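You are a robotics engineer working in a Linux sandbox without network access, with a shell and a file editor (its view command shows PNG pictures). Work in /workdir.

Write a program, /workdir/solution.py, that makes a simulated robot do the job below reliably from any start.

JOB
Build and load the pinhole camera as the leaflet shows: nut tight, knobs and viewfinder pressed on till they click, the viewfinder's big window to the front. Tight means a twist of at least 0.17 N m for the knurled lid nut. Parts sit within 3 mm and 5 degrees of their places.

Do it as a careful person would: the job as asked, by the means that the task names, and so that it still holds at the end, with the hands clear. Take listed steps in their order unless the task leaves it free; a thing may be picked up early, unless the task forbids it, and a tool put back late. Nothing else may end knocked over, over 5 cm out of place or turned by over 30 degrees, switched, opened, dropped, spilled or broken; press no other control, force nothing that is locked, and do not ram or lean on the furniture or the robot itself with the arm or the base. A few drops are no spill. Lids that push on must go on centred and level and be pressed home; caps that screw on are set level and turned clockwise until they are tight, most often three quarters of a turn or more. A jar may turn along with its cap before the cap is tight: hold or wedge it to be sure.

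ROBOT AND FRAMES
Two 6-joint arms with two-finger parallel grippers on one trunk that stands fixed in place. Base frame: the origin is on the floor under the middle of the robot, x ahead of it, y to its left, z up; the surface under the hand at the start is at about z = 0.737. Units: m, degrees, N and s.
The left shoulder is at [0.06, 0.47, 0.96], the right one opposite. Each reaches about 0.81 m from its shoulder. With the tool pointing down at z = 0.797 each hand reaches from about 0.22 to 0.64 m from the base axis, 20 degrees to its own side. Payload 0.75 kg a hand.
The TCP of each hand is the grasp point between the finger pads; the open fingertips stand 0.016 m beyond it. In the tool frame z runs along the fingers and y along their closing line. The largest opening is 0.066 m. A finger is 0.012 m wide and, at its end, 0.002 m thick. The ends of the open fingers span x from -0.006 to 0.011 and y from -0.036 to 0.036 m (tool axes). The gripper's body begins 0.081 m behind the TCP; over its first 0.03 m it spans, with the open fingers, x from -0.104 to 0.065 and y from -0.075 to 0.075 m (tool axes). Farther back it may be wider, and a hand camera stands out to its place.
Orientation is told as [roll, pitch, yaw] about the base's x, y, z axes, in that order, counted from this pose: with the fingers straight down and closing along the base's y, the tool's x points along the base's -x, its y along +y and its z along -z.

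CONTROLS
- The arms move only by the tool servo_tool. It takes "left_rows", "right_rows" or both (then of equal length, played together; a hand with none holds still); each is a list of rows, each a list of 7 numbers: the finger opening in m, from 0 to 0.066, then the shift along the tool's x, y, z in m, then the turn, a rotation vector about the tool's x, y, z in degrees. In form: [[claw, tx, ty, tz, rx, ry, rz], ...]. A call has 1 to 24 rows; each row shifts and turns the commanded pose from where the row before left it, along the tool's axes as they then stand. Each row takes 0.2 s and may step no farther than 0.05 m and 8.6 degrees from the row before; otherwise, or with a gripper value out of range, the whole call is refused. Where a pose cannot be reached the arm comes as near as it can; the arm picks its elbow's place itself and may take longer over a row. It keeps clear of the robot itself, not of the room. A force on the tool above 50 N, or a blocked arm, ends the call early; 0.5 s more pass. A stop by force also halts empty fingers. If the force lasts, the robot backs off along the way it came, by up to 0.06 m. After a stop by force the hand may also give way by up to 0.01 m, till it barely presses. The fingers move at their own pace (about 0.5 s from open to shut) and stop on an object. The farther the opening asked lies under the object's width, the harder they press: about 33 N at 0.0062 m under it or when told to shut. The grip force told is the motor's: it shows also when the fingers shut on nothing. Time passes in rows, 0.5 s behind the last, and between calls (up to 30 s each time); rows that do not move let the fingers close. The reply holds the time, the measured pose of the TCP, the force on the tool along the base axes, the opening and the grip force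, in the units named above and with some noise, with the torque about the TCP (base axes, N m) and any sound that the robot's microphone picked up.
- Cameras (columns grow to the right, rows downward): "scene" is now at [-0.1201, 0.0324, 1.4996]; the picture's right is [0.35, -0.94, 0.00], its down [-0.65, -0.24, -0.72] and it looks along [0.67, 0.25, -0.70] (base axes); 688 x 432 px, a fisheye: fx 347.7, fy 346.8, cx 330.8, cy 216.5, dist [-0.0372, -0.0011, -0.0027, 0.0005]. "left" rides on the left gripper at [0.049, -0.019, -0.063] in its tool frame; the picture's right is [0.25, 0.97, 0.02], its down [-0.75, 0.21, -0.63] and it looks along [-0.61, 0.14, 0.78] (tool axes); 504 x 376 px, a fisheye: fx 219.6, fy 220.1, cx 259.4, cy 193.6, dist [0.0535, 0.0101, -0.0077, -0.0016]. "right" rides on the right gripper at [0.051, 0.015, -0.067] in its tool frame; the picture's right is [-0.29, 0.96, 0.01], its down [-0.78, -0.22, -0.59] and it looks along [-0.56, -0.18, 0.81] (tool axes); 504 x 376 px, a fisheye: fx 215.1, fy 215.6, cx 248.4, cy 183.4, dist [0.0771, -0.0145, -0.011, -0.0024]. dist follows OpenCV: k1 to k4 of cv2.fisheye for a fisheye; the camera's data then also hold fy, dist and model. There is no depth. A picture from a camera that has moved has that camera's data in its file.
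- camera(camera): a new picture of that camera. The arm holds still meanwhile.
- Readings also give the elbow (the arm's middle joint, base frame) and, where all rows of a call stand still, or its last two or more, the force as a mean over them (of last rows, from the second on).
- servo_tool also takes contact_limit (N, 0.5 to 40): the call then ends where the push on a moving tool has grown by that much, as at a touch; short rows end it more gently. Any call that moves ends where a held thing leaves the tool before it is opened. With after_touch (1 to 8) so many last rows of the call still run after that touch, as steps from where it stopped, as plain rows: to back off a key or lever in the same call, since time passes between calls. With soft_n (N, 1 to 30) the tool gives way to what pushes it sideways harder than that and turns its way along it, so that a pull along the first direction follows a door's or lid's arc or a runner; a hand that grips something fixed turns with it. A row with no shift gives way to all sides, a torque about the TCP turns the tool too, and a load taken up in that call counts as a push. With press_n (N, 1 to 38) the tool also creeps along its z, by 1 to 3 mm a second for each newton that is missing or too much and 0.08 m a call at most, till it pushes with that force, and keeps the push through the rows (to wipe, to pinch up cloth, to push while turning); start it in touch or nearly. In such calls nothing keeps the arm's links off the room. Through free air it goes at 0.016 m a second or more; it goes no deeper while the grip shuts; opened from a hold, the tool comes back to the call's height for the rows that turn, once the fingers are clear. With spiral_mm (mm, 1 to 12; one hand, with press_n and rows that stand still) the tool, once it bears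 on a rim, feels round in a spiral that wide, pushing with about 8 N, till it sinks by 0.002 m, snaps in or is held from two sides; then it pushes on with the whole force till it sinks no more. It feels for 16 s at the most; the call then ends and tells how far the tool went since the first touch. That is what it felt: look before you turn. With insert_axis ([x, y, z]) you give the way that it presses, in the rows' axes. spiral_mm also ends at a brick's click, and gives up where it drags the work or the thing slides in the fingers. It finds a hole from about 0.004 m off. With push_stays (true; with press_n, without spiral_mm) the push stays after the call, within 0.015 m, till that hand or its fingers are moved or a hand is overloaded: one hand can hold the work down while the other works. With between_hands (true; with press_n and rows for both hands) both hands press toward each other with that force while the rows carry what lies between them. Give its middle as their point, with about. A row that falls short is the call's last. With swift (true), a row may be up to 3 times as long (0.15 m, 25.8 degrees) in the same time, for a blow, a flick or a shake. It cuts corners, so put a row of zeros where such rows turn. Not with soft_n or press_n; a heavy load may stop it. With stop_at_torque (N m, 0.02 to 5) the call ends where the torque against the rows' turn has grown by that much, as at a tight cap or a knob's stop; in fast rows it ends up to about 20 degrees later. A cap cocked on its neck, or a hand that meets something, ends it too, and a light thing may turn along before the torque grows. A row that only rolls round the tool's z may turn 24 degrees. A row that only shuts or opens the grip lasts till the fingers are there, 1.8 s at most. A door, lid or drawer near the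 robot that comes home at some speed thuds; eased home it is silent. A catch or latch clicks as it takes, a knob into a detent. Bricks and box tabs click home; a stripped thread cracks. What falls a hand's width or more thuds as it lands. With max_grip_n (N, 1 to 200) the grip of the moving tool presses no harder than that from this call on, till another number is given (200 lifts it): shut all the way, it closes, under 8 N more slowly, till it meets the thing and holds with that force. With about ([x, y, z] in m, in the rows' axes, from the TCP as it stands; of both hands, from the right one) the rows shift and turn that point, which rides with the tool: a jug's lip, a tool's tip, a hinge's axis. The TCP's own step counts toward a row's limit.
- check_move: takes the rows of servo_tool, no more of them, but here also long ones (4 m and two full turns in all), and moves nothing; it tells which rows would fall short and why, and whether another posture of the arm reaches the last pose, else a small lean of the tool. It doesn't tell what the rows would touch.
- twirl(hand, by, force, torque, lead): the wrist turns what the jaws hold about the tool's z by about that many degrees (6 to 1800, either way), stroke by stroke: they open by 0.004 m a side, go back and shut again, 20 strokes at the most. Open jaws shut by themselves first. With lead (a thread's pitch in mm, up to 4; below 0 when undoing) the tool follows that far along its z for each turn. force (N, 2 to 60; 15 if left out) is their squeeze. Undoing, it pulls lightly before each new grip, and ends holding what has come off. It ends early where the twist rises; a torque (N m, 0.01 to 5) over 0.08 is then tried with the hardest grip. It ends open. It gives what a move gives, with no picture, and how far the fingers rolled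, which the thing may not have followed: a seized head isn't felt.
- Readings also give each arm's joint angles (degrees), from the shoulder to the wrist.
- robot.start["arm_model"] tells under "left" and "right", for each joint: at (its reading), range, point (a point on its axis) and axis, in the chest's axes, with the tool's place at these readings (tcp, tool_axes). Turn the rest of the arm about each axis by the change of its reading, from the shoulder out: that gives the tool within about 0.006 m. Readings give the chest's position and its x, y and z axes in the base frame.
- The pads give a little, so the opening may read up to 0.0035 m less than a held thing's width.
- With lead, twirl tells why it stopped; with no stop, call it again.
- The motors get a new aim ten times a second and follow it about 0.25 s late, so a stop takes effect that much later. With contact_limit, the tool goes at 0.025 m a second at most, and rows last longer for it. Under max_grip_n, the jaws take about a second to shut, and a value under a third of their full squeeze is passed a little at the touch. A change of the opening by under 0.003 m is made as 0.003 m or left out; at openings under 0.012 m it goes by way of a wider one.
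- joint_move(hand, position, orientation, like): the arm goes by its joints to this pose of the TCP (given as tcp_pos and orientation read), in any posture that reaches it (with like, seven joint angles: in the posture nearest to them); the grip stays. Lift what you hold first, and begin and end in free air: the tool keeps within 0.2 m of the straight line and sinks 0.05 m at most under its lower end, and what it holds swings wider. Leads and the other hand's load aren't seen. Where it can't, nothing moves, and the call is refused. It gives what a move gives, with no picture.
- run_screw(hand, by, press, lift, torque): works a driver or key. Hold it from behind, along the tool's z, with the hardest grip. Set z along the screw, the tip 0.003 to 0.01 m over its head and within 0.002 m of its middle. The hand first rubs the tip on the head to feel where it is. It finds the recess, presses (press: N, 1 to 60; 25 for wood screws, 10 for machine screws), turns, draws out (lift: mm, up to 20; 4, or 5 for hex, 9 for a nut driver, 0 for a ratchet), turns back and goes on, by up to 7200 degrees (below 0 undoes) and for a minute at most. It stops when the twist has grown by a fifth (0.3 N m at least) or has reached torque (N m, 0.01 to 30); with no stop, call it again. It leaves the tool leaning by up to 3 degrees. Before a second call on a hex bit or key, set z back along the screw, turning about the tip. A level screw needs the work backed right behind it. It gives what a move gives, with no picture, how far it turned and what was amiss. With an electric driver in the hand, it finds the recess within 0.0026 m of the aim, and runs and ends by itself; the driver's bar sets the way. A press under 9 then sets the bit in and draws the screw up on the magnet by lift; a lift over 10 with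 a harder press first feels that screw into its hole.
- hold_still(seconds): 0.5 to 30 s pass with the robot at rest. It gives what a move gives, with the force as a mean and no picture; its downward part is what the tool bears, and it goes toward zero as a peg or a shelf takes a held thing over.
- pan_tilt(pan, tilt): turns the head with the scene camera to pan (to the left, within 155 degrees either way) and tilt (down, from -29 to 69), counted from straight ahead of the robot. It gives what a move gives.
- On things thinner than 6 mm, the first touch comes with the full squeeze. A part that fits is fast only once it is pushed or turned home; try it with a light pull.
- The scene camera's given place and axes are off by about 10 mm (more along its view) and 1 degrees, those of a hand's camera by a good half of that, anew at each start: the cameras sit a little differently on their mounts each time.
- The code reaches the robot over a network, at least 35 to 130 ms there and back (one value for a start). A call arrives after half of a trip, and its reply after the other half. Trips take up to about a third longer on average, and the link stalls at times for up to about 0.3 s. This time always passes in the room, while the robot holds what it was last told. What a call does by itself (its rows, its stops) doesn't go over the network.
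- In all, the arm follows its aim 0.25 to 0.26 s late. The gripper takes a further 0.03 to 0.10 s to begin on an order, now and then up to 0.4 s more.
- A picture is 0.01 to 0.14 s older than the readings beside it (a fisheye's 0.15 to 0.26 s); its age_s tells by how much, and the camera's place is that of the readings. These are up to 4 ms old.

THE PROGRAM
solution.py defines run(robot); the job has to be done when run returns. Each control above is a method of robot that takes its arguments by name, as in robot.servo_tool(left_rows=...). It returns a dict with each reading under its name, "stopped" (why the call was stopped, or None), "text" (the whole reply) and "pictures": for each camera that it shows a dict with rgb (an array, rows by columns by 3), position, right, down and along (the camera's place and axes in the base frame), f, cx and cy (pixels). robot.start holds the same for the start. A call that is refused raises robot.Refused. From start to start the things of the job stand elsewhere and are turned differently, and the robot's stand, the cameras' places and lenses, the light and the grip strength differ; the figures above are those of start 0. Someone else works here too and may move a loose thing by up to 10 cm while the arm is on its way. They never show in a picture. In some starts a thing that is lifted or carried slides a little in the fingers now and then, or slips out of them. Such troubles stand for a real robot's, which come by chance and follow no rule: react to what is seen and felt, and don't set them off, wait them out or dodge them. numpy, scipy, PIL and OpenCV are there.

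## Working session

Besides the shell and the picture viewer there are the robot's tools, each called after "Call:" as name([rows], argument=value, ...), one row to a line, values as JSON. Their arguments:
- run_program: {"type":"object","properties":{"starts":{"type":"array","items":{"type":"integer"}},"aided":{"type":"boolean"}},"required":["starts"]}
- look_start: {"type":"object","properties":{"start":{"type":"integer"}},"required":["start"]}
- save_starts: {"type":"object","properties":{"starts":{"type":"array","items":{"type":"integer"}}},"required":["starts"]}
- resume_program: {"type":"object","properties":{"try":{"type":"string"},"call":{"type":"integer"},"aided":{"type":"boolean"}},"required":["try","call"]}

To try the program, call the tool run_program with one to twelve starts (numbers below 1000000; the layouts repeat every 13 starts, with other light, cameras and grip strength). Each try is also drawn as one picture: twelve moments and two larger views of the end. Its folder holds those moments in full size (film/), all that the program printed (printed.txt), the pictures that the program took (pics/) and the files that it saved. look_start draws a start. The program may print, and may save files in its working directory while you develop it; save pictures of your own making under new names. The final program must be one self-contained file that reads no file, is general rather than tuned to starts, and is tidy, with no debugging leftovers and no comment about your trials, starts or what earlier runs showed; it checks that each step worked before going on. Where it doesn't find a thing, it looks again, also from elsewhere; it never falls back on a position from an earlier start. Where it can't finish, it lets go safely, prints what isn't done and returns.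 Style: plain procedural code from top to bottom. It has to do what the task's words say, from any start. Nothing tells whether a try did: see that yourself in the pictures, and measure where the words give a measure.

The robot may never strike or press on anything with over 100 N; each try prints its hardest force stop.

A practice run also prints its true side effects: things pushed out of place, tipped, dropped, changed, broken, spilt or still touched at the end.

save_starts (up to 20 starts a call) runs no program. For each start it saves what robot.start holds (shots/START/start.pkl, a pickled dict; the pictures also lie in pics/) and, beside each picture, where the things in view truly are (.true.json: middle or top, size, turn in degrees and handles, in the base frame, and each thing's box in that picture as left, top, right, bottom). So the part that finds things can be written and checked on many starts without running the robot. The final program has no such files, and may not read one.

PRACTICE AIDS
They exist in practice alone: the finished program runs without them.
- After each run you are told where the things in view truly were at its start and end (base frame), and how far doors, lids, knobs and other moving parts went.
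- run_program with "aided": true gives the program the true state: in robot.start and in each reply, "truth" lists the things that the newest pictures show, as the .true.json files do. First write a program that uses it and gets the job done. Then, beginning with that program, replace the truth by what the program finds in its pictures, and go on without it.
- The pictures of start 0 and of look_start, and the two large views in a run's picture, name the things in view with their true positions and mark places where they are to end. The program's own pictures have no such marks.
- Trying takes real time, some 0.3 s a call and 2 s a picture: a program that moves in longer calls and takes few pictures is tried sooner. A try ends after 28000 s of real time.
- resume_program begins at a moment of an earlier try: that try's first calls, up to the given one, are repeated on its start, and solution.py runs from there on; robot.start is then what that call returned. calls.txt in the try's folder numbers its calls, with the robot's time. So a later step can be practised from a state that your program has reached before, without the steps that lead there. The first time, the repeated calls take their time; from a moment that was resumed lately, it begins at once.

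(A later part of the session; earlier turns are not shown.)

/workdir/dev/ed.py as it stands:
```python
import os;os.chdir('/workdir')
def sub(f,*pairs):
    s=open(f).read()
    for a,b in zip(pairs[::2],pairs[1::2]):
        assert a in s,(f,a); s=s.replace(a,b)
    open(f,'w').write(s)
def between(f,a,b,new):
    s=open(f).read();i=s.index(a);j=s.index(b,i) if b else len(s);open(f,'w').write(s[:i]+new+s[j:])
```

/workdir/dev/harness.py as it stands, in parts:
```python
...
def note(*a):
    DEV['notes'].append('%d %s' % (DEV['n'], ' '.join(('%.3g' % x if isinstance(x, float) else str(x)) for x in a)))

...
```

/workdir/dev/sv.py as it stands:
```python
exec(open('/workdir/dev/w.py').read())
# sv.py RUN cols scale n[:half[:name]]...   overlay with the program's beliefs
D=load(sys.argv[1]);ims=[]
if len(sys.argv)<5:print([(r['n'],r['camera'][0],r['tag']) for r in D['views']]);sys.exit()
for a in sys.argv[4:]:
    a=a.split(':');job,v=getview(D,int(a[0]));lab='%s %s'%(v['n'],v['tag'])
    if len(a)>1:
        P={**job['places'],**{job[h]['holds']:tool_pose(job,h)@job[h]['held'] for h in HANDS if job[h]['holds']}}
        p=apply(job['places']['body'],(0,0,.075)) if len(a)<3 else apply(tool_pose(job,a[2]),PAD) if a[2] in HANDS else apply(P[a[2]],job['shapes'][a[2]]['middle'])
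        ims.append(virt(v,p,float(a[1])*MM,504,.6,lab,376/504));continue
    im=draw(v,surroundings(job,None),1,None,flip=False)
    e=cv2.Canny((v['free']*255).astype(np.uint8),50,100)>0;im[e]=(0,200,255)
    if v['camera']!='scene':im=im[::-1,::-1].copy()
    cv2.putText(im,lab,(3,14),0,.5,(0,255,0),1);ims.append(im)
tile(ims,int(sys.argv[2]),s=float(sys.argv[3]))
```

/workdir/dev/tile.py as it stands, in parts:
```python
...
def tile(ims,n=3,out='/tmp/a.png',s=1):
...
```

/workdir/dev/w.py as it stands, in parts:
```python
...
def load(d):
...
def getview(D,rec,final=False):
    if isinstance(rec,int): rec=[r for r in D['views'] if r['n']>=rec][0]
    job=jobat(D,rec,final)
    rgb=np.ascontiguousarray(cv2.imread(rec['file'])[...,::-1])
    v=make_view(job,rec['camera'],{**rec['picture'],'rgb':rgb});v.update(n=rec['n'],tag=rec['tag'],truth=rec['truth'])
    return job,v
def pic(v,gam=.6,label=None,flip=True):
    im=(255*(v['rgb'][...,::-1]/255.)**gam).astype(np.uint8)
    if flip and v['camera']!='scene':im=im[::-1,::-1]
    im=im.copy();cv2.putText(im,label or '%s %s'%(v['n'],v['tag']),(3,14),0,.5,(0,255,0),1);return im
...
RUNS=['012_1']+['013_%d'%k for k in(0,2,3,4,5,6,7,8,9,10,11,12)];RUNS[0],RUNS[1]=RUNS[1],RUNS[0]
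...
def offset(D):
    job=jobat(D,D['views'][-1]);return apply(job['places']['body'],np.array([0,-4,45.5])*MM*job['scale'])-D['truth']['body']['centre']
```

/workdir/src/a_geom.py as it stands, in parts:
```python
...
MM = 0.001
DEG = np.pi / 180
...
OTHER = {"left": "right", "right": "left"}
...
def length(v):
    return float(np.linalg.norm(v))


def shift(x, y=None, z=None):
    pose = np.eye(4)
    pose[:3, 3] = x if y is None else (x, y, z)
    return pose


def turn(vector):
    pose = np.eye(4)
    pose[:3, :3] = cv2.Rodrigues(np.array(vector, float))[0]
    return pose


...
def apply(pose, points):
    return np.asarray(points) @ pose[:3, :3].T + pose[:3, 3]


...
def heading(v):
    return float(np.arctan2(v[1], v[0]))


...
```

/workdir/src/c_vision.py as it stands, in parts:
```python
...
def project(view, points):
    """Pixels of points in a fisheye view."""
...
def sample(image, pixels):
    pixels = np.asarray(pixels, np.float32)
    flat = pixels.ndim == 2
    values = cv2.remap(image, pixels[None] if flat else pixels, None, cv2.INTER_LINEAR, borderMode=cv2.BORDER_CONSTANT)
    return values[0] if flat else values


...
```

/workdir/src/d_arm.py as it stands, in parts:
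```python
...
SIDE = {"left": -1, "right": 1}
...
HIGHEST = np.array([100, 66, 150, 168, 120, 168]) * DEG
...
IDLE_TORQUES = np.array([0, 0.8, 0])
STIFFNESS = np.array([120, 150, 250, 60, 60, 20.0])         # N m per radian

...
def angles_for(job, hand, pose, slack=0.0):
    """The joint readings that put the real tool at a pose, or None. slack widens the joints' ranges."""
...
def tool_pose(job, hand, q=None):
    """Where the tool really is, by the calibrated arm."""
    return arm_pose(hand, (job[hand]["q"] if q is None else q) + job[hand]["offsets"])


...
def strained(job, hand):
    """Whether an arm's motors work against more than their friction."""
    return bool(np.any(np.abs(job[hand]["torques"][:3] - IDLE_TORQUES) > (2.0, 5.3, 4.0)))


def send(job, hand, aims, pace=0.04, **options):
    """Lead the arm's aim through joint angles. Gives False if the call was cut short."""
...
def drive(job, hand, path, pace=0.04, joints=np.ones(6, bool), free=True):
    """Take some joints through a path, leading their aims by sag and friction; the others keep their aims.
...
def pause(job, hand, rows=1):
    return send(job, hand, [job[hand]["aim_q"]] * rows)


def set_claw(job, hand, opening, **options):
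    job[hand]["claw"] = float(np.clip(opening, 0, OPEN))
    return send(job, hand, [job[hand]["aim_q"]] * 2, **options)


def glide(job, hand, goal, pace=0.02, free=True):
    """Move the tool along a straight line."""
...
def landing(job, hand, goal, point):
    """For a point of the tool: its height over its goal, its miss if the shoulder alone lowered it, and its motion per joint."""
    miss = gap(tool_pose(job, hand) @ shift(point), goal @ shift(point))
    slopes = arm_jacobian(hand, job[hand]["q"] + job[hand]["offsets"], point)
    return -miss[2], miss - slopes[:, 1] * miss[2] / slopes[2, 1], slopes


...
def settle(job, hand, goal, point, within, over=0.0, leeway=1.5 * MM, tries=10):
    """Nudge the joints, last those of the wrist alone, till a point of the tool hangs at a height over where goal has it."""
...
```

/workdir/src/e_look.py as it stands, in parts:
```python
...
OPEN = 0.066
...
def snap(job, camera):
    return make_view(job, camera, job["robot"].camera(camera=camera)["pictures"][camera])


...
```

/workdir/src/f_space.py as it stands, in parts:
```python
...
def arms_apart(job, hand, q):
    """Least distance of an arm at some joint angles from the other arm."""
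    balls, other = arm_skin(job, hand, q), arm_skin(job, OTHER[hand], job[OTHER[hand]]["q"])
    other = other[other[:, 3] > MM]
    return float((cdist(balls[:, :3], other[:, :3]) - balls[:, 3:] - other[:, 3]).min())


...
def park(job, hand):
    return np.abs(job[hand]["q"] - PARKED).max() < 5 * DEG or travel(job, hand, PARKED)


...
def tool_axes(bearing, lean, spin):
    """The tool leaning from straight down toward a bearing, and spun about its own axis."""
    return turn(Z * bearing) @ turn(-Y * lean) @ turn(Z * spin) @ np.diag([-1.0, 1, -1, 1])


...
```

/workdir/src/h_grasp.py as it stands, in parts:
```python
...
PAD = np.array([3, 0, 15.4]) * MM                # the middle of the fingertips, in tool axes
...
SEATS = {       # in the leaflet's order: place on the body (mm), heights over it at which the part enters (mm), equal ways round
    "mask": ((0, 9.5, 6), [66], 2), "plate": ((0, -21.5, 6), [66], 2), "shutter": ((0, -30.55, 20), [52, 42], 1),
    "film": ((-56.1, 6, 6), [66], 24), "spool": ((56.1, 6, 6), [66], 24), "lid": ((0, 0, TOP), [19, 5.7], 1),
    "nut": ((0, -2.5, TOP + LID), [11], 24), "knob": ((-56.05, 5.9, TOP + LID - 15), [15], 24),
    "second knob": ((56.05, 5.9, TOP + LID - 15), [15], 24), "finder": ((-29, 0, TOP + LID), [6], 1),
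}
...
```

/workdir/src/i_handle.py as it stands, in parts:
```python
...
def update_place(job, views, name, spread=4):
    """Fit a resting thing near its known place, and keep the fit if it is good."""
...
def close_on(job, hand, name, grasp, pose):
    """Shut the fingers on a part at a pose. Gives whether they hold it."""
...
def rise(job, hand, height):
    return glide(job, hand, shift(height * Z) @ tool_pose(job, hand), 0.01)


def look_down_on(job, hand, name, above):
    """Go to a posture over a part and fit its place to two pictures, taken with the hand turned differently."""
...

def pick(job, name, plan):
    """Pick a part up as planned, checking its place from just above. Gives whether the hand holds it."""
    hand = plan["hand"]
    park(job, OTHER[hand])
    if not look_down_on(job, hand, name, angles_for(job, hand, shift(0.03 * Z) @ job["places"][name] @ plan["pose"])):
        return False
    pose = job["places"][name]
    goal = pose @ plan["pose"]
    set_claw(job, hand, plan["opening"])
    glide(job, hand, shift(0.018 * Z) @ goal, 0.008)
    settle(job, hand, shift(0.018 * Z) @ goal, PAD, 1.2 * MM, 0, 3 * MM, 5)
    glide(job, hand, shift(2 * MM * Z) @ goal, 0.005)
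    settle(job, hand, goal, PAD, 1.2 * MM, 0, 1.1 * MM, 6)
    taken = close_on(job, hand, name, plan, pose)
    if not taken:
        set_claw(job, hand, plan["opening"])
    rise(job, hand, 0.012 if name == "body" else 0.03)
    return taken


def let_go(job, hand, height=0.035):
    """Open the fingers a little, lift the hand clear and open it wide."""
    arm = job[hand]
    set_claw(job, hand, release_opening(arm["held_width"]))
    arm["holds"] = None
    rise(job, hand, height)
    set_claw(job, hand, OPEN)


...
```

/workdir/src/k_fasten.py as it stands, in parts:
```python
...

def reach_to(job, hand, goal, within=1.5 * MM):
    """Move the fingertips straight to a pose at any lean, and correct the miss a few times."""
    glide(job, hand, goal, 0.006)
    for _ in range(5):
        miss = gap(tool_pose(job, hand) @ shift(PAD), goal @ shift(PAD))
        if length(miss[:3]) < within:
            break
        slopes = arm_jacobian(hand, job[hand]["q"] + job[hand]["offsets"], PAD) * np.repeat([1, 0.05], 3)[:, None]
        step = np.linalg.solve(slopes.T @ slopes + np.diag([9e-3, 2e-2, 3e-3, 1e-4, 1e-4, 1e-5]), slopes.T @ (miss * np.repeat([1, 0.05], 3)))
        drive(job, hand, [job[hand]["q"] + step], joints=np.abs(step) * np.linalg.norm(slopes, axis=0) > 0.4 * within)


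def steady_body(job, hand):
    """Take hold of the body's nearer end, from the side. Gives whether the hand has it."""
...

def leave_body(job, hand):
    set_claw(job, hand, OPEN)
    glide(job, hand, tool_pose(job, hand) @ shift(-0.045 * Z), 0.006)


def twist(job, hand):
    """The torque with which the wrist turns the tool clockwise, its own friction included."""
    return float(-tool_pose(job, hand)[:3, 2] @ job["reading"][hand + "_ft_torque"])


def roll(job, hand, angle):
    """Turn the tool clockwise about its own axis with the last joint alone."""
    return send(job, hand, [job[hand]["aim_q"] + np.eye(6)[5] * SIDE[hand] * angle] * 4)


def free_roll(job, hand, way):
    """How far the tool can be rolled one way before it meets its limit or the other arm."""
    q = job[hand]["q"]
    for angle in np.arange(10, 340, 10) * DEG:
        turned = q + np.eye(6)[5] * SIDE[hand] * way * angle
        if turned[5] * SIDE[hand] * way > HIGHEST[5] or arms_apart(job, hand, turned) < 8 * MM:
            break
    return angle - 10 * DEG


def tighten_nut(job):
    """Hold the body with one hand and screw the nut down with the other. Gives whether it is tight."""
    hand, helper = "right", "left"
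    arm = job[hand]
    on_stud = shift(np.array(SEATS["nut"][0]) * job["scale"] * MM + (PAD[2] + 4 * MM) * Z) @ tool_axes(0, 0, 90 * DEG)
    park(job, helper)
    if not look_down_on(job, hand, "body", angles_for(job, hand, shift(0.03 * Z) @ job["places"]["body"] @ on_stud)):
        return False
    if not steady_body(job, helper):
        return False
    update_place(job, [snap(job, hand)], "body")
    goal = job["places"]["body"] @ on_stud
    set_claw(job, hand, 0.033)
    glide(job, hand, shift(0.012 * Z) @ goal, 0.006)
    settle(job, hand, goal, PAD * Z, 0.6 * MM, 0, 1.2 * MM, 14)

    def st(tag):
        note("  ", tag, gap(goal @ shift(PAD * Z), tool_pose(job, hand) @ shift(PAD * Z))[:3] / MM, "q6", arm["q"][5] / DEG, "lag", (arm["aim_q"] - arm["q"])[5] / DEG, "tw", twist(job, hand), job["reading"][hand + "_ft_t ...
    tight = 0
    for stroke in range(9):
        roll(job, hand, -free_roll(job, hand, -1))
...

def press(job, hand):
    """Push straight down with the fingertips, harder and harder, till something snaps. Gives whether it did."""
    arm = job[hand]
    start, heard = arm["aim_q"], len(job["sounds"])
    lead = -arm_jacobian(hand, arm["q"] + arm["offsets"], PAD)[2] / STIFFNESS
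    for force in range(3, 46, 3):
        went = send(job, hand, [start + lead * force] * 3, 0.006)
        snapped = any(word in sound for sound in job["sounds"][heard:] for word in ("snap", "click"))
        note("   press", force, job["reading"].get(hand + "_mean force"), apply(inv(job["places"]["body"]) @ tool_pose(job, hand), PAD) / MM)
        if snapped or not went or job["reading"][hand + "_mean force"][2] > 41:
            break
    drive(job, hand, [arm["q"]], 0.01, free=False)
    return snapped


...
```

```bash
cd /workdir && ./n 021_1 0 9999 'rub|hover|lower|press|sight' | sed -n '/plan nut/,$p' | cut -c1-130; ./n 021_6 0 9999 'rub|hover|lower|press|sight' | grep -E 'STRAIN|REPLY|steady|TRUE|tighten|turn|idle' | cut -c1-110
```

```text
135 plan nut right 1.19 22.5
141 place nut 0.757 282 [0.9 0.4 0.1] [-0.2 -0.3 -0.1]
148 closed nut 20 22 [0.5 -0.9 -0.2]
149 seat nut 0.438 0.002
169 entered [0.9 -0.1 4.6 -0.4 -0.8 0.1] [11]
179 place body 0.726 903 [-0.1 -0.4 -0.6] [0 0 0.2]
182 place body 0.83 269 [-0.1 -0.9 0.4] [-0.3 0.1 0.2]
188 steady 50 180 55.9
189 place body 0.651 520 [0.1 0.8 -0.4] [0.1 -0.2 -0.1]
195 back [0.2 -0.1 -3.2] q6 -158 lag -0.282 tw -0.0396 [-0.4 0.2] w 32.6 0.1 L -0.14
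197 shut [0.1 -1.2 -3.1] q6 -158 lag -0.199 tw -0.0171 [-0.4 0.3] w 21.5 7.9 L -0.27
198 turn [1.5 0.4 -3.1] q6 1.83 lag 0.228 tw 0.0109 [0.3 0] w 21.1 9.3 L -0.16
199 turn [0.8 -0.5 -3.1] q6 162 lag 0.139 tw 0.0222 [0 0.2] w 19.9 10 L -0.11
201 TRUE nut [0.3 -3 88.6] yaw 173 tilt 0 foot 83 body [0.3 0 0.8] -74
203 back [0.9 -1.3 -3.2] q6 -158 lag -0.174 tw -0.032 [0.4 -0.3] w 32.9 0.1 L 0
205 shut [1 -1.1 -3.3] q6 -158 lag -0.13 tw -0.0177 [-0.4 0.3] w 20 8.8 L -0.16
206 turn [0.7 -0.8 -3.3] q6 1.34 lag 0.715 tw 0.0797 [-0.4 0.1] w 20 8.9 L -0.39
207 turn [0.6 -0.6 -3.1] q6 162 lag 0.333 tw 0.0223 [0.1 0.1] w 20 8.2 L -0.12
209 TRUE nut [0.3 -3 88.6] yaw 218 tilt 0 foot 82 body [0.3 0 0.8] -74
211 back [2.7 -1.2 -2.9] q6 -157 lag -0.558 tw -0.0532 [0.3 -0.2] w 32.9 0.2 L 0.04
213 shut [1.4 -0.6 -3.3] q6 -158 lag 0.137 tw 0.0025 [0.1 0.1] w 20 8.8 L -0.09
214 turn [0.7 -1.3 -3.3] q6 1.82 lag 0.238 tw 0.0222 [-0.4 0.3] w 20 9.1 L -0.36
215 turn [0.5 -0.5 -2.9] q6 162 lag 0.508 tw 0.0412 [0.5 -0.1] w 20 9 L -0.17
217 TRUE nut [0.3 -3 87.6] yaw -97 tilt 0 foot 82 body [0.3 0 0.8] -74
219 back [2 -1.1 -3.2] q6 -158 lag -0.00471 tw -0.0192 [-0.4 0.1] w 32.8 0 L -0.15
221 shut [1.3 -0.8 -3.1] q6 -158 lag -0.1 tw -0.0178 [0.1 0.1] w 20 9.5 L -0.01
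222 turn [0.5 -1.3 -3.2] q6 1.53 lag 0.528 tw 0.0891 [0.4 -0.2] w 20 8.9 L 0.03
223 turn [0.7 0.6 -3.3] q6 161 lag 0.582 tw 0.218 [0.1 -0.2] w 20.9 11.5 L -0.12
225 TRUE nut [0.3 -3 86.6] yaw -36 tilt 0 foot 81 body [0.3 0 0.8] -74
227 back [0.4 -0.8 -3.1] q6 -158 lag -0.339 tw -0.0188 [-0.3 0.2] w 32.9 0 L -0.02
229 shut [1.3 -1 -2.9] q6 -158 lag -0.188 tw 0.0681 [-0.3 0] w 21 9.5 L -0.02
230 REPLY servo_tool {'stopped in row 19 (right hand)': 'the held thing left the tool; the commanded pose is now the measured one'
231 turn [9.4 -16 -1.4] q6 -17.3 lag 0 tw -0.0582 [-0.4 0.3] w 0 23.7 L 0.31
232 turn [1.9 -13.7 0] q6 142 lag 0.975 tw 0.146 [0.4 -0.2] w 0 23.8 L 0.29
234 TRUE nut [-0.8 1.8 85.6] yaw -38 tilt 7 foot 82 body [0.3 0 0.8] -67
236 idle [18.4 -25.3 2.4] q6 61.6 lag 1.09 tw 0.111 [-0.2 0.2] w 30.7 0 L 0.22
239 tighten [10.5 -15.3 1.8] q6 63.1 lag 0.628 tw 0.0646 [0 -0.1] w 0 3.9 L 0.25
240 tighten [10.1 -15.1 1.8] q6 64.9 lag 0.764 tw 0.0235 [0 -0.1] w 0 3.5 L 0.2
241 tighten [9.9 -14.8 2] q6 67.8 lag 0.889 tw 0.0894 [0.3 -0.3] w 0 3.9 L 0.16
242 tighten [10 -14.7 1.9] q6 71.9 lag 0.814 tw -0.0198 [-0.3 0.3] w 0 3.5 L 0.17
243 tighten [9.6 -15.3 2] q6 77.3 lag 0.442 tw 0.0598 [-0.2 0] w 0 3.4 L 0.18
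244 tighten [9.5 -15.2 2] q6 83.1 lag 0.623 tw 0.0228 [0 0.1] w 0 4.1 L 0.14
245 tighten [9.5 -15 2] q6 90.2 lag 0.526 tw 0.0516 [-0.3 0.1] w 0 3.4 L 0.16
246 tighten [9.1 -14.9 1.9] q6 98.2 lag 0.499 tw -0.00281 [0 0.1] w 0 3 L 0.19
247 open [8.7 -20 3.7] q6 98.1 lag 0.628 tw 0.0633 [0.6 -0.4] w 30.4 0.1 L 0.36
248 TRUE nut [0.1 1.4 85.6] yaw -40 tilt 6 foot 81 body [0.3 0 0.8] -67
250 idle [21.5 -24 3.7] q6 17.5 lag 1.16 tw 0.249 [0.4 -0.3] w 31.2 0.1 L 0.18
253 tighten [10.6 -15.2 3.6] q6 19.3 lag 0.429 tw -0.00992 [-0.1 0] w 0 24.3 L 0.11
254 tighten [10.3 -15.1 3.6] q6 21.2 lag 0.511 tw 0.0662 [-0.1 -0.1] w 0 24.6 L 0.12
255 tighten [9.9 -14.9 3.5] q6 24 lag 0.664 tw 0.0884 [-0.3 0] w 0 24.5 L 0.06
256 tighten [10 -14.8 3.5] q6 28.2 lag 0.462 tw -0.00192 [0.3 -0.1] w 0 24.3 L 0.12
257 tighten [9.8 -15.2 3.9] q6 33 lag 0.647 tw 0.033 [0.4 -0.2] w 0 24.4 L 0.08
258 tighten [9.8 -15.6 1.9] q6 38.8 lag 0.925 tw -0.0185 [-0.3 0.3] w 0 24.6 L 0.06
259 tighten [9.8 -15.6 1.9] q6 45.9 lag 0.76 tw 0.0226 [-0.1 0.1] w 0 24.2 L 0.05
260 tighten [9.8 -15.6 1.9] q6 54.1 lag 0.621 tw 0.0183 [-0.2 0.2] w 0 24.6 L 0.1
261 open [16.3 -24.4 3.7] q6 53.7 lag 0.964 tw 0.0723 [0.5 0] w 30.4 0 L 0.43
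262 TRUE nut [-0.4 0.5 86.6] yaw -40 tilt 4 foot 81 body [0.3 0 0.8] -68
267 place body 0.365 647 [13.5 1.1 0.9] [1.4 0.4 3.1]
267 TRUE nut [-0.6 -2.7 86.6] yaw -40 tilt 0 foot 81 body [0.3 0 0.8] -71
267 done nut True
267 cpu 20
47 STRAINED left [-0.1 7.2 3.9]
163 TRUE lid [-0.1 -0.1 80] yaw 0 tilt 0 foot 75 body [0.3 0 0.8] -77
238 steady 50 180 58.6
248 turn [-1.1 -0.1 -4.2] q6 -27.1 lag 0.348 tw 0.0611 [0.3 0] w 22.6 9 L -0.09
249 turn [1.1 -2.2 -4.5] q6 108 lag 0.373 tw 0.0904 [-0.1 0.1] w 22.6 8.5 L -0.07
251 TRUE nut [0.5 -2.1 89.6] yaw 211 tilt 0 foot 86 body [0.3 0 0.8] -76
256 turn [0.5 -1.3 -4.7] q6 -32 lag 0.256 tw 0.0906 [-0.4 0.2] w 22.6 8.6 L -0.01
257 turn [-0.4 -0.6 -4.5] q6 98 lag 0.202 tw 0.17 [-0.4 0.2] w 22.4 7.7 L -0.22
259 TRUE nut [0.5 -2.1 88.7] yaw -43 tilt 0 foot 86 body [0.3 0 0.8] -76
264 turn [0.3 -1.2 -4.5] q6 -32 lag 0.294 tw 0.0606 [-0.4 0.3] w 21 7.8 L -0.12
265 turn [0 -1.1 -4.5] q6 97.8 lag 0.449 tw 0.08 [-0.2 0.1] w 21 8.1 L -0.07
267 TRUE nut [0.5 -2.1 87.7] yaw 62 tilt 0 foot 85 body [0.3 0 0.8] -76
272 turn [-1.1 0.2 -4.2] q6 -32 lag 0.219 tw 0.0099 [-0.1 0.1] w 21 8.5 L -0.08
273 turn [2.1 -2.6 -4.7] q6 97.5 lag 0.707 tw 0.19 [0.4 -0.1] w 21 8.9 L -0.12
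275 TRUE nut [-0.5 -1.9 86.8] yaw 152 tilt 0 foot 84 body [0.3 0 0.8] -76
277 idle [0.6 -1.5 -4.5] q6 17.9 lag 0.37 tw 0.0585 [-0.5 0.2] w 33 0.1 L -0.09
280 tighten [0.6 -1.5 -4.4] q6 19.1 lag 0.17 tw -0.00931 [-0.3 0.3] w 21.8 17.5 L -0.13
281 tighten [0.7 -1.6 -4.5] q6 21 lag 0.201 tw 0.0306 [-0.2 0.2] w 21.8 17.6 L -0.09
282 tighten [0.7 -1.6 -4.5] q6 24.1 lag 0.118 tw 0.0207 [-0.3 0.4] w 21.8 17.2 L -0.09
283 tighten [0.7 -1.5 -4.5] q6 27.9 lag 0.396 tw 0.0412 [-0.3 0.4] w 21.6 18 L -0.18
284 tighten [0.7 -1.5 -4.5] q6 32.9 lag 0.396 tw 0.0509 [-0.2 0.2] w 21.6 17.8 L -0.07
285 tighten [0.7 -1.5 -4.5] q6 38.9 lag 0.303 tw 0.0512 [-0.1 0.3] w 21.6 18.1 L -0.19
286 tighten [0.7 -1.6 -4.5] q6 46.1 lag 0.122 tw 0.0413 [-0.2 0.3] w 21.6 17.5 L -0.07
287 tighten [0.7 -1.7 -4.5] q6 53.2 lag 1.1 tw 0.183 [-0.1 0.4] w 21.8 17.8 L -0.23
289 TRUE nut [-0.7 -2.8 86.8] yaw 117 tilt 0 foot 84 body [0.3 0 0.8] -76
291 idle [1.4 -0.7 -4.4] q6 -26.2 lag 0.434 tw 0.0499 [-0.4 0.1] w 32.6 0 L 0.03
294 tighten [0.9 -0.7 -4.5] q6 -25.1 lag 0.316 tw 0.0407 [0.4 -0.1] w 21.9 30.7 L -0.04
295 tighten [1 -0.7 -4.5] q6 -23.2 lag 0.485 tw 0.0306 [0.5 -0.1] w 21.9 31.2 L -0.02
296 tighten [0.9 -0.7 -4.5] q6 -20 lag 0.201 tw -0.00199 [0.5 -0.5] w 21.9 30.8 L -0.06
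297 tighten [1 -0.8 -4.5] q6 -15.9 lag 0.187 tw 0.0429 [-0.3 0.5] w 21.9 31 L -0.06
298 tighten [1.1 -0.7 -4.5] q6 -10.9 lag 0.187 tw 0.0829 [-0.3 0.5] w 21.9 31 L -0.1
299 tighten [1.1 -0.8 -4.5] q6 -5.3 lag 0.553 tw 0.171 [0.6 -0.1] w 21.9 31.8 L -0.03
300 tighten [1.1 -0.8 -4.5] q6 0.402 lag 1.85 tw 0.514 [0.1 0.5] w 21.9 31.1 L -0.19
301 tighten [1.2 -0.9 -4.5] q6 7.86 lag 2.39 tw 0.664 [0.5 0.4] w 22.1 30.8 L -0.24
303 TRUE nut [-0.7 -2.8 86.8] yaw 82 tilt 0 foot 84 body [0.3 0 0.8] -76
308 TRUE nut [-0.7 -2.8 86.8] yaw 82 tilt 0 foot 84 body [0.3 0 0.8] -76
```

```bash
cd /workdir
cat > /tmp/e.py <<'E'
exec(open('/workdir/dev/ed.py').read())
sub('src/d_arm.py','60, 60, 20.0]','60, 60, 16.0]')
between('src/k_fasten.py','def twist(','def press(','''def twist(job, hand):
    """The torque with which the wrist turns the tool clockwise: the lesser of its reading and of what the joint's lag tells."""
    arm = job[hand]
    by_lag = SIDE[hand] * (arm["aim_q"] - arm["lead"] - arm["q"])[5] * STIFFNESS[5]
    return float(min(-tool_pose(job, hand)[:3, 2] @ job["reading"][hand + "_ft_torque"], by_lag))


def roll(job, hand, angle):
    """Turn the tool clockwise about its own axis with the last joint alone."""
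    return send(job, hand, [job[hand]["aim_q"] + np.eye(6)[5] * SIDE[hand] * angle] * 2)


def free_roll(job, hand, way):
    """How far the tool can be rolled one way before it meets its limit or the other arm."""
    for angle in np.arange(10, 350, 10) * DEG:
        turned = job[hand]["q"] + np.eye(6)[5] * SIDE[hand] * way * angle
        if turned[5] * SIDE[hand] * way > HIGHEST[5] or arms_apart(job, hand, turned) < 8 * MM:
            break
    return angle - 10 * DEG


def stroke_nut(job, hand):
    """Take a new grip on the nut and turn it clockwise as far as the wrist goes. Gives the torque that stopped it, or 0."""
    arm = job[hand]
    roll(job, hand, -free_roll(job, hand, -1))
    stud = apply(job["places"]["body"], np.array(SEATS["nut"][0]) * job["scale"] * MM + (PAD[2] + 3.5 * MM) * Z)
    settle(job, hand, shift(stud) @ tool_axes(heading(-tool_pose(job, hand)[:, 0]), 0, 0), PAD * Z, 0.9 * MM, 0, 1.5 * MM, 12)
    relax(job, hand)
    idle = np.mean([twist(job, hand) for _ in range(3) if roll(job, hand, 2 * DEG)] or [0.0])
    set_claw(job, hand, 0, max_grip_n=26)
    pause(job, hand, 3)
    room, torques = free_roll(job, hand, 1), [0.0, 0.0]
    while room > 0 and min(torques[-2:]) < NUT_TORQUE and abs(arm["width"] - 21 * MM * job["scale"]) < 3.5 * MM:
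        step = min(room, (12 if torques[-1] < 0.3 * NUT_TORQUE else 3 if torques[-1] < NUT_TORQUE else 1) * DEG)
        room = room - step if roll(job, hand, step) else 0
        torques.append(twist(job, hand) - idle)
    note("  stroke", idle, len(torques), np.round(torques[-6:], 2) * 100, max(torques), arm["width"] / MM, (apply(tool_pose(job, hand), 0 * Z) - stud) / MM)
    relax(job, hand)
    set_claw(job, hand, NUT_OPENING, max_grip_n=200)
    return min(torques[-2:]) * (min(torques[-2:]) >= NUT_TORQUE)


def tighten_nut(job):
    """Hold the body with one hand and screw the nut down with the other. Gives whether it is tight."""
    hand, helper = "right", "left"
    on_stud = shift(np.array(SEATS["nut"][0]) * job["scale"] * MM + (PAD[2] + 4 * MM) * Z) @ tool_axes(0, 0, 90 * DEG)
    park(job, helper)
    if not look_down_on(job, hand, "body", angles_for(job, hand, shift(0.03 * Z) @ job["places"]["body"] @ on_stud)):
        return False
    tight = False
    if steady_body(job, helper) and update_place(job, [snap(job, hand)], "body"):
        set_claw(job, hand, NUT_OPENING)
        if come_down(job, hand, job["places"]["body"] @ on_stud):
            tight = any(stroke_nut(job, hand) for _ in range(12))
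        rise(job, hand, 0.03)
        set_claw(job, hand, OPEN)
    leave_body(job, helper)
    return tight


''')
sub('src/k_fasten.py','''def reach_to(''','''NUT_TORQUE = 0.28               # N m beyond the wrist's friction: the 0.17 asked for, and a margin for the reading's noise
NUT_OPENING = 0.034


def reach_to(''','''    drive(job, hand, [arm["q"]], 0.01, free=False)
''','''    relax(job, hand)
''','''def leave_body(job, hand):
    set_claw(job, hand, OPEN)
    glide(job, hand, tool_pose(job, hand) @ shift(-0.045 * Z), 0.006)
''','''def leave_body(job, hand):
    if job[hand]["claw"] == 0:
        set_claw(job, hand, OPEN)
        glide(job, hand, tool_pose(job, hand) @ shift(-0.045 * Z), 0.006)
''')
sub('src/d_arm.py','''def set_claw(''','''def relax(job, hand):
    """Let an arm rest where it is, pushing no way."""
    return drive(job, hand, [job[hand]["q"]], 0.01, free=False)


def set_claw(''')
between('src/i_handle.py','def pick(','def let_go','''def come_down(job, hand, goal):
    """Lower the open fingers round a part, to a pose. Gives whether they got there."""
    glide(job, hand, shift(0.018 * Z) @ goal, 0.008)
    settle(job, hand, shift(0.018 * Z) @ goal, PAD, 1.2 * MM, 0, 3 * MM, 6)
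    if length(landing(job, hand, shift(0.018 * Z) @ goal, PAD)[1][:2]) > 4 * MM:
        return False
    glide(job, hand, shift(2 * MM * Z) @ goal, 0.005)
    settle(job, hand, goal, PAD, 1.2 * MM, 0, 1.1 * MM, 6)
    height, miss, _ = landing(job, hand, goal, PAD)
    note("  down", height / MM, miss[:2] / MM)
    return height < 3 * MM and length(miss[:2]) < 3.5 * MM


def pick(job, name, plan):
    """Pick a part up as planned, checking its place from just above. Gives whether the hand holds it."""
    hand = plan["hand"]
    park(job, OTHER[hand])
    if not look_down_on(job, hand, name, angles_for(job, hand, shift(0.03 * Z) @ job["places"][name] @ plan["pose"])):
        return False
    pose = job["places"][name]
    set_claw(job, hand, plan["opening"])
    taken = come_down(job, hand, pose @ plan["pose"]) and close_on(job, hand, name, plan, pose)
    if not taken:
        set_claw(job, hand, plan["opening"])
    rise(job, hand, 0.012 if name == "body" else 0.03)
    return taken


''')
E
python3 /tmp/e.py && python3 dev/sv.py 013_5 && cat dev/exp_collect.py | head -40 && cat dev/tile.py && ls shots
```

```text
[(0, 'l', None), (0, 'r', None), (4, 's', 'scene'), (6, 'l', 'body'), (8, 'l', 'body'), (10, 'l', 'body'), (12, 'l', 'body'), (14, 'l', 'body'), (17, 'l', 'body'), (19, 'l', 'body'), (22, 'l', 'sweep'), (24, 'l', 'film'), (26, 'l', 'film'), (29, 'l', 'film'), (31, 'l', 'spool'), (34, 'l', 'spool'), (36, 'l', 'spool'), (39, 'l', 'mask'), (42, 'l', 'mask'), (44, 'l', 'mask'), (47, 'l', 'plate'), (50, 'l', 'plate'), (52, 'l', 'plate'), (55, 'l', 'shutter'), (58, 'l', 'shutter'), (60, 'l', 'shutter'), (62, 'l', 'finder'), (64, 'l', 'finder'), (67, 'l', 'finder'), (70, 'l', 'leaflet'), (122, 'r', 'body'), (125, 'r', 'body'), (127, 'r', 'body'), (129, 'r', 'body'),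 (131, 'r', 'body'), (133, 'r', 'body'), (135, 'r', 'body'), (138, 'r', 'sweep'), (140, 'r', 'sweep'), (142, 'r', 'lid'), (144, 'r', 'lid'), (146, 'r', 'lid'), (149, 'r', 'nut'), (152, 'r', 'nut'), (155, 'r', 'nut'), (157, 'r', 'knob'), (159, 'r', 'knob'), (161, 'r', 'knob'), (164, 'r', 'second knob'), (167, 'r', 'second knob'), (170, 'r', 'second knob'), (172, 'r', 'knob holder'), (174, 'r', 'knob holder'), (176, 'r', 'knob holder')]
def true_places(job):
    for n in DEV['truth']:
        if n in job['shapes'] and n != 'leaflet' and not (n == 'body' and job['sightings']): job['places'][n] = true_pose(job, n)

def seek_body(job, view, sig):
    rng = np.random.default_rng(0); best = None
    for k in range(40):
        T0 = moved(job['places']['body'], np.r_[rng.normal(0, sig, 3), 0, 0, 0] * (k > 0))
        f = fit_edges(view, job['shapes']['body'], T0, np.diag([.02] * 3 + [.1] * 3), reaches=(24, 16, 10, 5, 3, 2) if k else (8, 5, 3, 2))
        if best is None or f['share'] > best['share']: best = f
        if f['share'] > .68: break
    return best

def main(robot):
    job = new_job(robot)
    true_places(job)
    for h in HANDS: park(job, h)
    for pan, tilt in ((0, 45),):
        robot.pan_tilt(pan=pan, tilt=tilt); DEV['tag'] = 'scene'; snap(job, 'scene')
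    true_places(job)
    for h in HANDS:
        DEV['tag'] = 'body'
        for k, (b, s, d) in enumerate(((0, 60, .26), (60, 60, .22), (120, 65, .2), (30, 40, .22), (-30, 80, .18), (-60, 45, .2), (-120, 65, .2))):
            p = apply(job['places']['body'], (0, 0, .055))
            v = look_at(job, h, p, d, s * DEG, heading(p - SHOULDER[h]) + b * DEG, ('body',), .03)
            if v is None: note('no view', h, k); continue
            f = seek_body(job, v, .012)
            e = gap(job['places']['body'], f['pose'])
            if f['share'] > .55:
                note_body(job, v, f); r = calibrate(job)
            note(h, k, 'share', f['share'], e[:3] / MM, e[3:] / DEG, 'res', r[-6:], 'scale %.4f table %.4f' % (job['scale'], job['table']))
        true_places(job)
        for y in (.36, .12):
            DEV['tag'] = 'sweep'
            look_at(job, h, np.array([.5, -SIDE[h] * y, .74]), .33, 70 * DEG, 0)
        true_places(job)
        for n, T in list(job['places'].items()):
            p = apply(T, job['shapes'][n]['middle'])
            if nearest_hand(p) != h or n in ('body', 'slide holder'): continue
            DEV['tag'] = n
import cv2,sys,numpy as np
def tile(ims,n=3,out='/tmp/a.png',s=1):
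    ims=[cv2.resize(i,None,fx=s,fy=s,interpolation=cv2.INTER_CUBIC if s>1 else cv2.INTER_AREA) if s!=1 else i for i in ims]
    H=max(i.shape[0] for i in ims);W=max(i.shape[1] for i in ims)
    n=min(n,len(ims))
    o=np.zeros((H*((len(ims)+n-1)//n),W*n,3),np.uint8)
    for k,i in enumerate(ims):
        if i.ndim==2:i=cv2.cvtColor(i,cv2.COLOR_GRAY2BGR)
        o[k//n*H:k//n*H+i.shape[0],k%n*W:k%n*W+i.shape[1]]=i
    cv2.imwrite(out,o)
if __name__=='__main__':
    n=int(sys.argv[1]);s=float(sys.argv[2])
    ims=[]
    for f in sys.argv[3:]:
        i=cv2.imread(f);cv2.putText(i,f.split('/')[-1][:-4],(3,12),0,0.45,(0,255,0),1);ims.append(i)
    tile(ims,n,s=s)
0
1
10
11
12
13
14
15
16
17
18
19
2
20
21
22
23
24
25
26
27
28
29
3
30
31
32
4
5
6
7
8
9
```

```bash
cd /workdir && cat > /tmp/t.py <<'E'
exec(open('/workdir/dev/w.py').read())
ims=[]
for run in ['013_4','013_12','013_6']:
    D=load(run)
    for r in [r for r in D['views'] if r['tag'] in('scene','sweep')][:3]:
        job,v=getview(D,r,True);im=pic(v,.8,run+' '+r['camera'])
        ims.append(im[28:404,92:596] if r['camera']=='scene' else im)
tile(ims,3)
for s in range(13):
    T=[t for t in json.load(open(f'shots/{s}/pics/000_scene.true.json'))['things'] if 'leaf' in t['name']]
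    print(s,T and {k:v for k,v in T[0].items() if k in('centre','size','yaw','tilt','foot_top_z')})
E
python3 /tmp/t.py
```

```text
0 []
1 []
2 []
3 []
4 []
5 []
6 []
7 []
8 []
9 []
10 []
11 []
12 []
```

View /tmp/a.png

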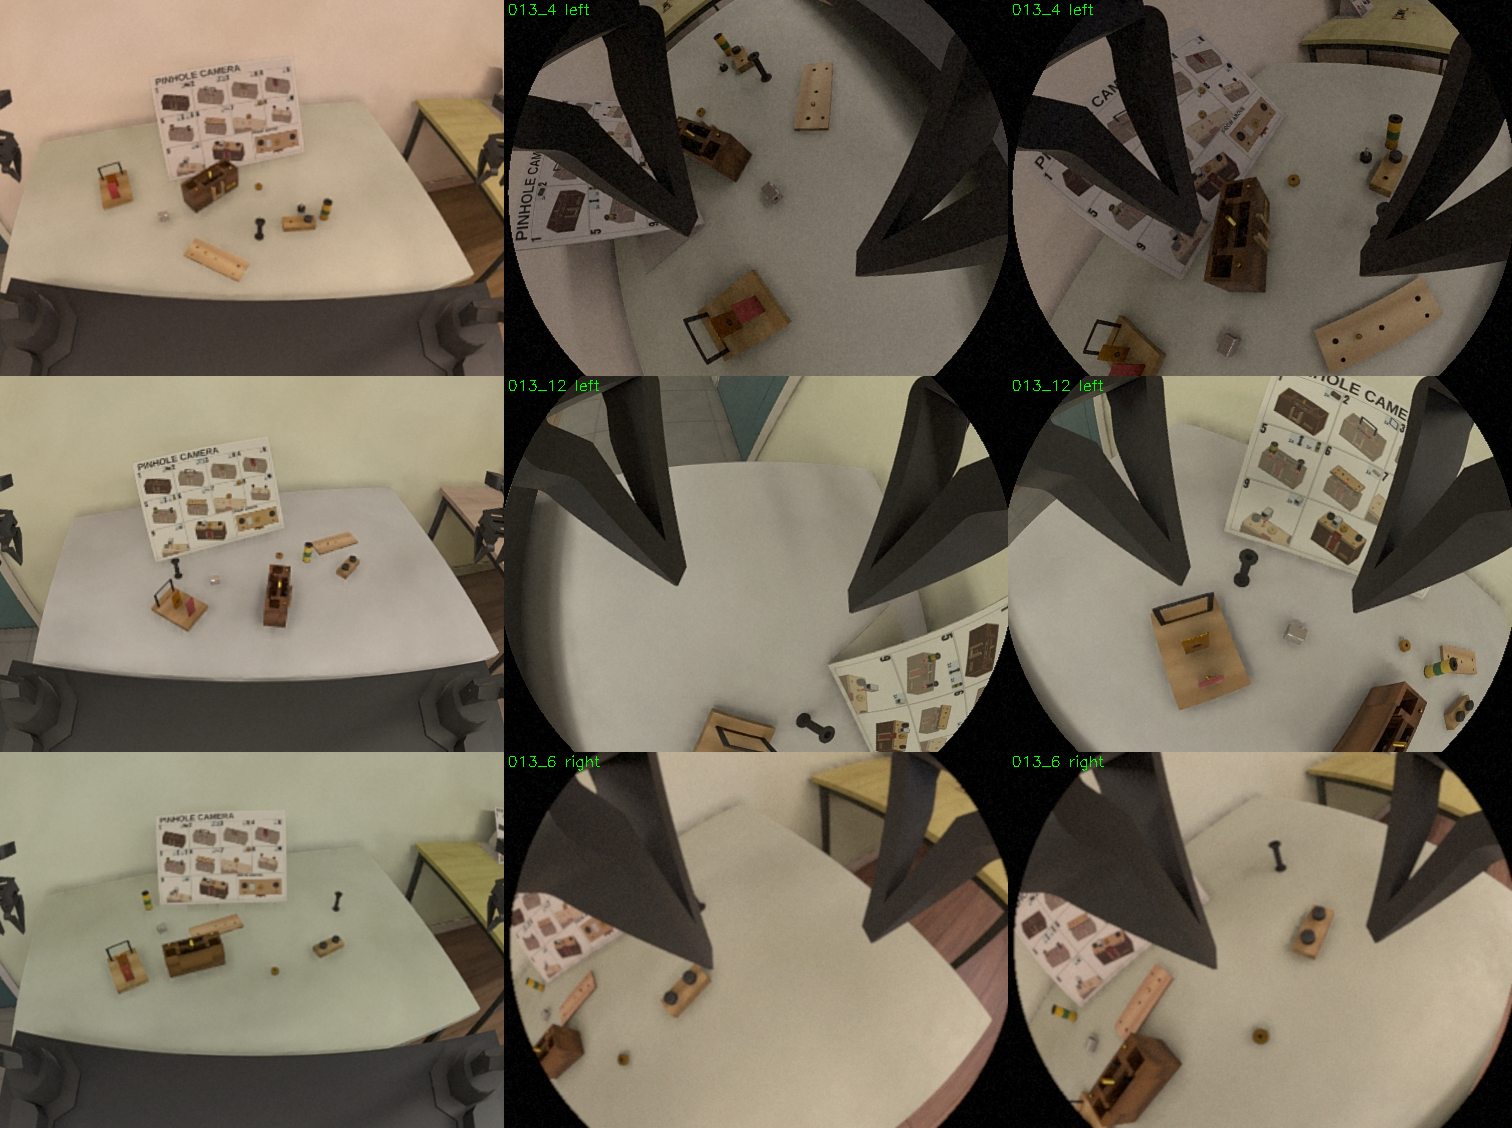

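```bash
cd /workdir && cat > /tmp/t.py <<'E'
exec(open('/workdir/dev/w.py').read())
ims=[]
for run in RUNS:
    D=load(run)
    t=D['truth'].get('leaflet')
    if not t: print(run,'none');continue
    print(run,t['centre'],t['size'],t['yaw'],t['tilt'],t['foot_top_z'])
    rs=[r for r in D['views'] if r['tag']=='leaflet']
    if not rs or len(ims)>=6: continue
    job,v=getview(D,rs[0],True)
    w,d,h=t['size'];c=np.array(t['centre'])+offset(D)
    T=shift(c)@turn(Z*t['yaw']*DEG)@shift(0,-d/2,-h/2)@turn(-X*30*DEG)
    u,s=np.meshgrid(np.linspace(-.6,.6,480),np.linspace(.9,-.1,400))
    uv=project(v,apply(T,np.dstack([u*w,0*u,s*w])))
    im=(255*np.clip(sample(v['image'],uv)[...,::-1]*.8,0,1)**.7).astype(np.uint8).copy()
    cv2.rectangle(im,(40,360),(440,int(360-400*.631/np.cos(30*DEG))),(0,255,0),1)
    ims.append(im)
tile(ims,3)
E
python3 /tmp/t.py
```

```text
013_0 [0.886, 0.003, 0.861] [0.393, 0.18, 0.248] -82.0 0 [0.737, 0.985]
012_1 [0.853, -0.054, 0.865] [0.396, 0.182, 0.25] -98.0 0 [0.74, 0.99]
013_2 [0.825, 0.029, 0.881] [0.419, 0.192, 0.265] -66.0 0 [0.749, 1.013]
013_3 [0.812, 0.154, 0.883] [0.425, 0.195, 0.268] -84.0 0 [0.749, 1.018]
013_4 [0.77, 0.062, 0.885] [0.449, 0.206, 0.283] -72.0 0 [0.743, 1.027]
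013_5 [0.862, 0.111, 0.881] [0.443, 0.203, 0.28] -84.0 0 [0.741, 1.021]
013_6 [0.842, 0.11, 0.872] [0.418, 0.192, 0.264] -88.0 0 [0.74, 1.004]
013_7 [0.866, 0.074, 0.881] [0.438, 0.201, 0.277] -96.0 0 [0.742, 1.019]
013_8 [0.81, 0.134, 0.863] [0.419, 0.192, 0.265] -83.0 0 [0.731, 0.996]
013_9 [0.833, 0.147, 0.87] [0.388, 0.178, 0.245] -90.0 0 [0.747, 0.992]
013_10 [0.847, 0.049, 0.884] [0.425, 0.195, 0.268] -88.0 0 [0.75, 1.018]
013_11 [0.851, -0.007, 0.883] [0.451, 0.207, 0.285] -81.0 0 [0.74, 1.025]
013_12 [0.787, 0.121, 0.884] [0.444, 0.204, 0.28] -68.0 0 [0.744, 1.024]
```

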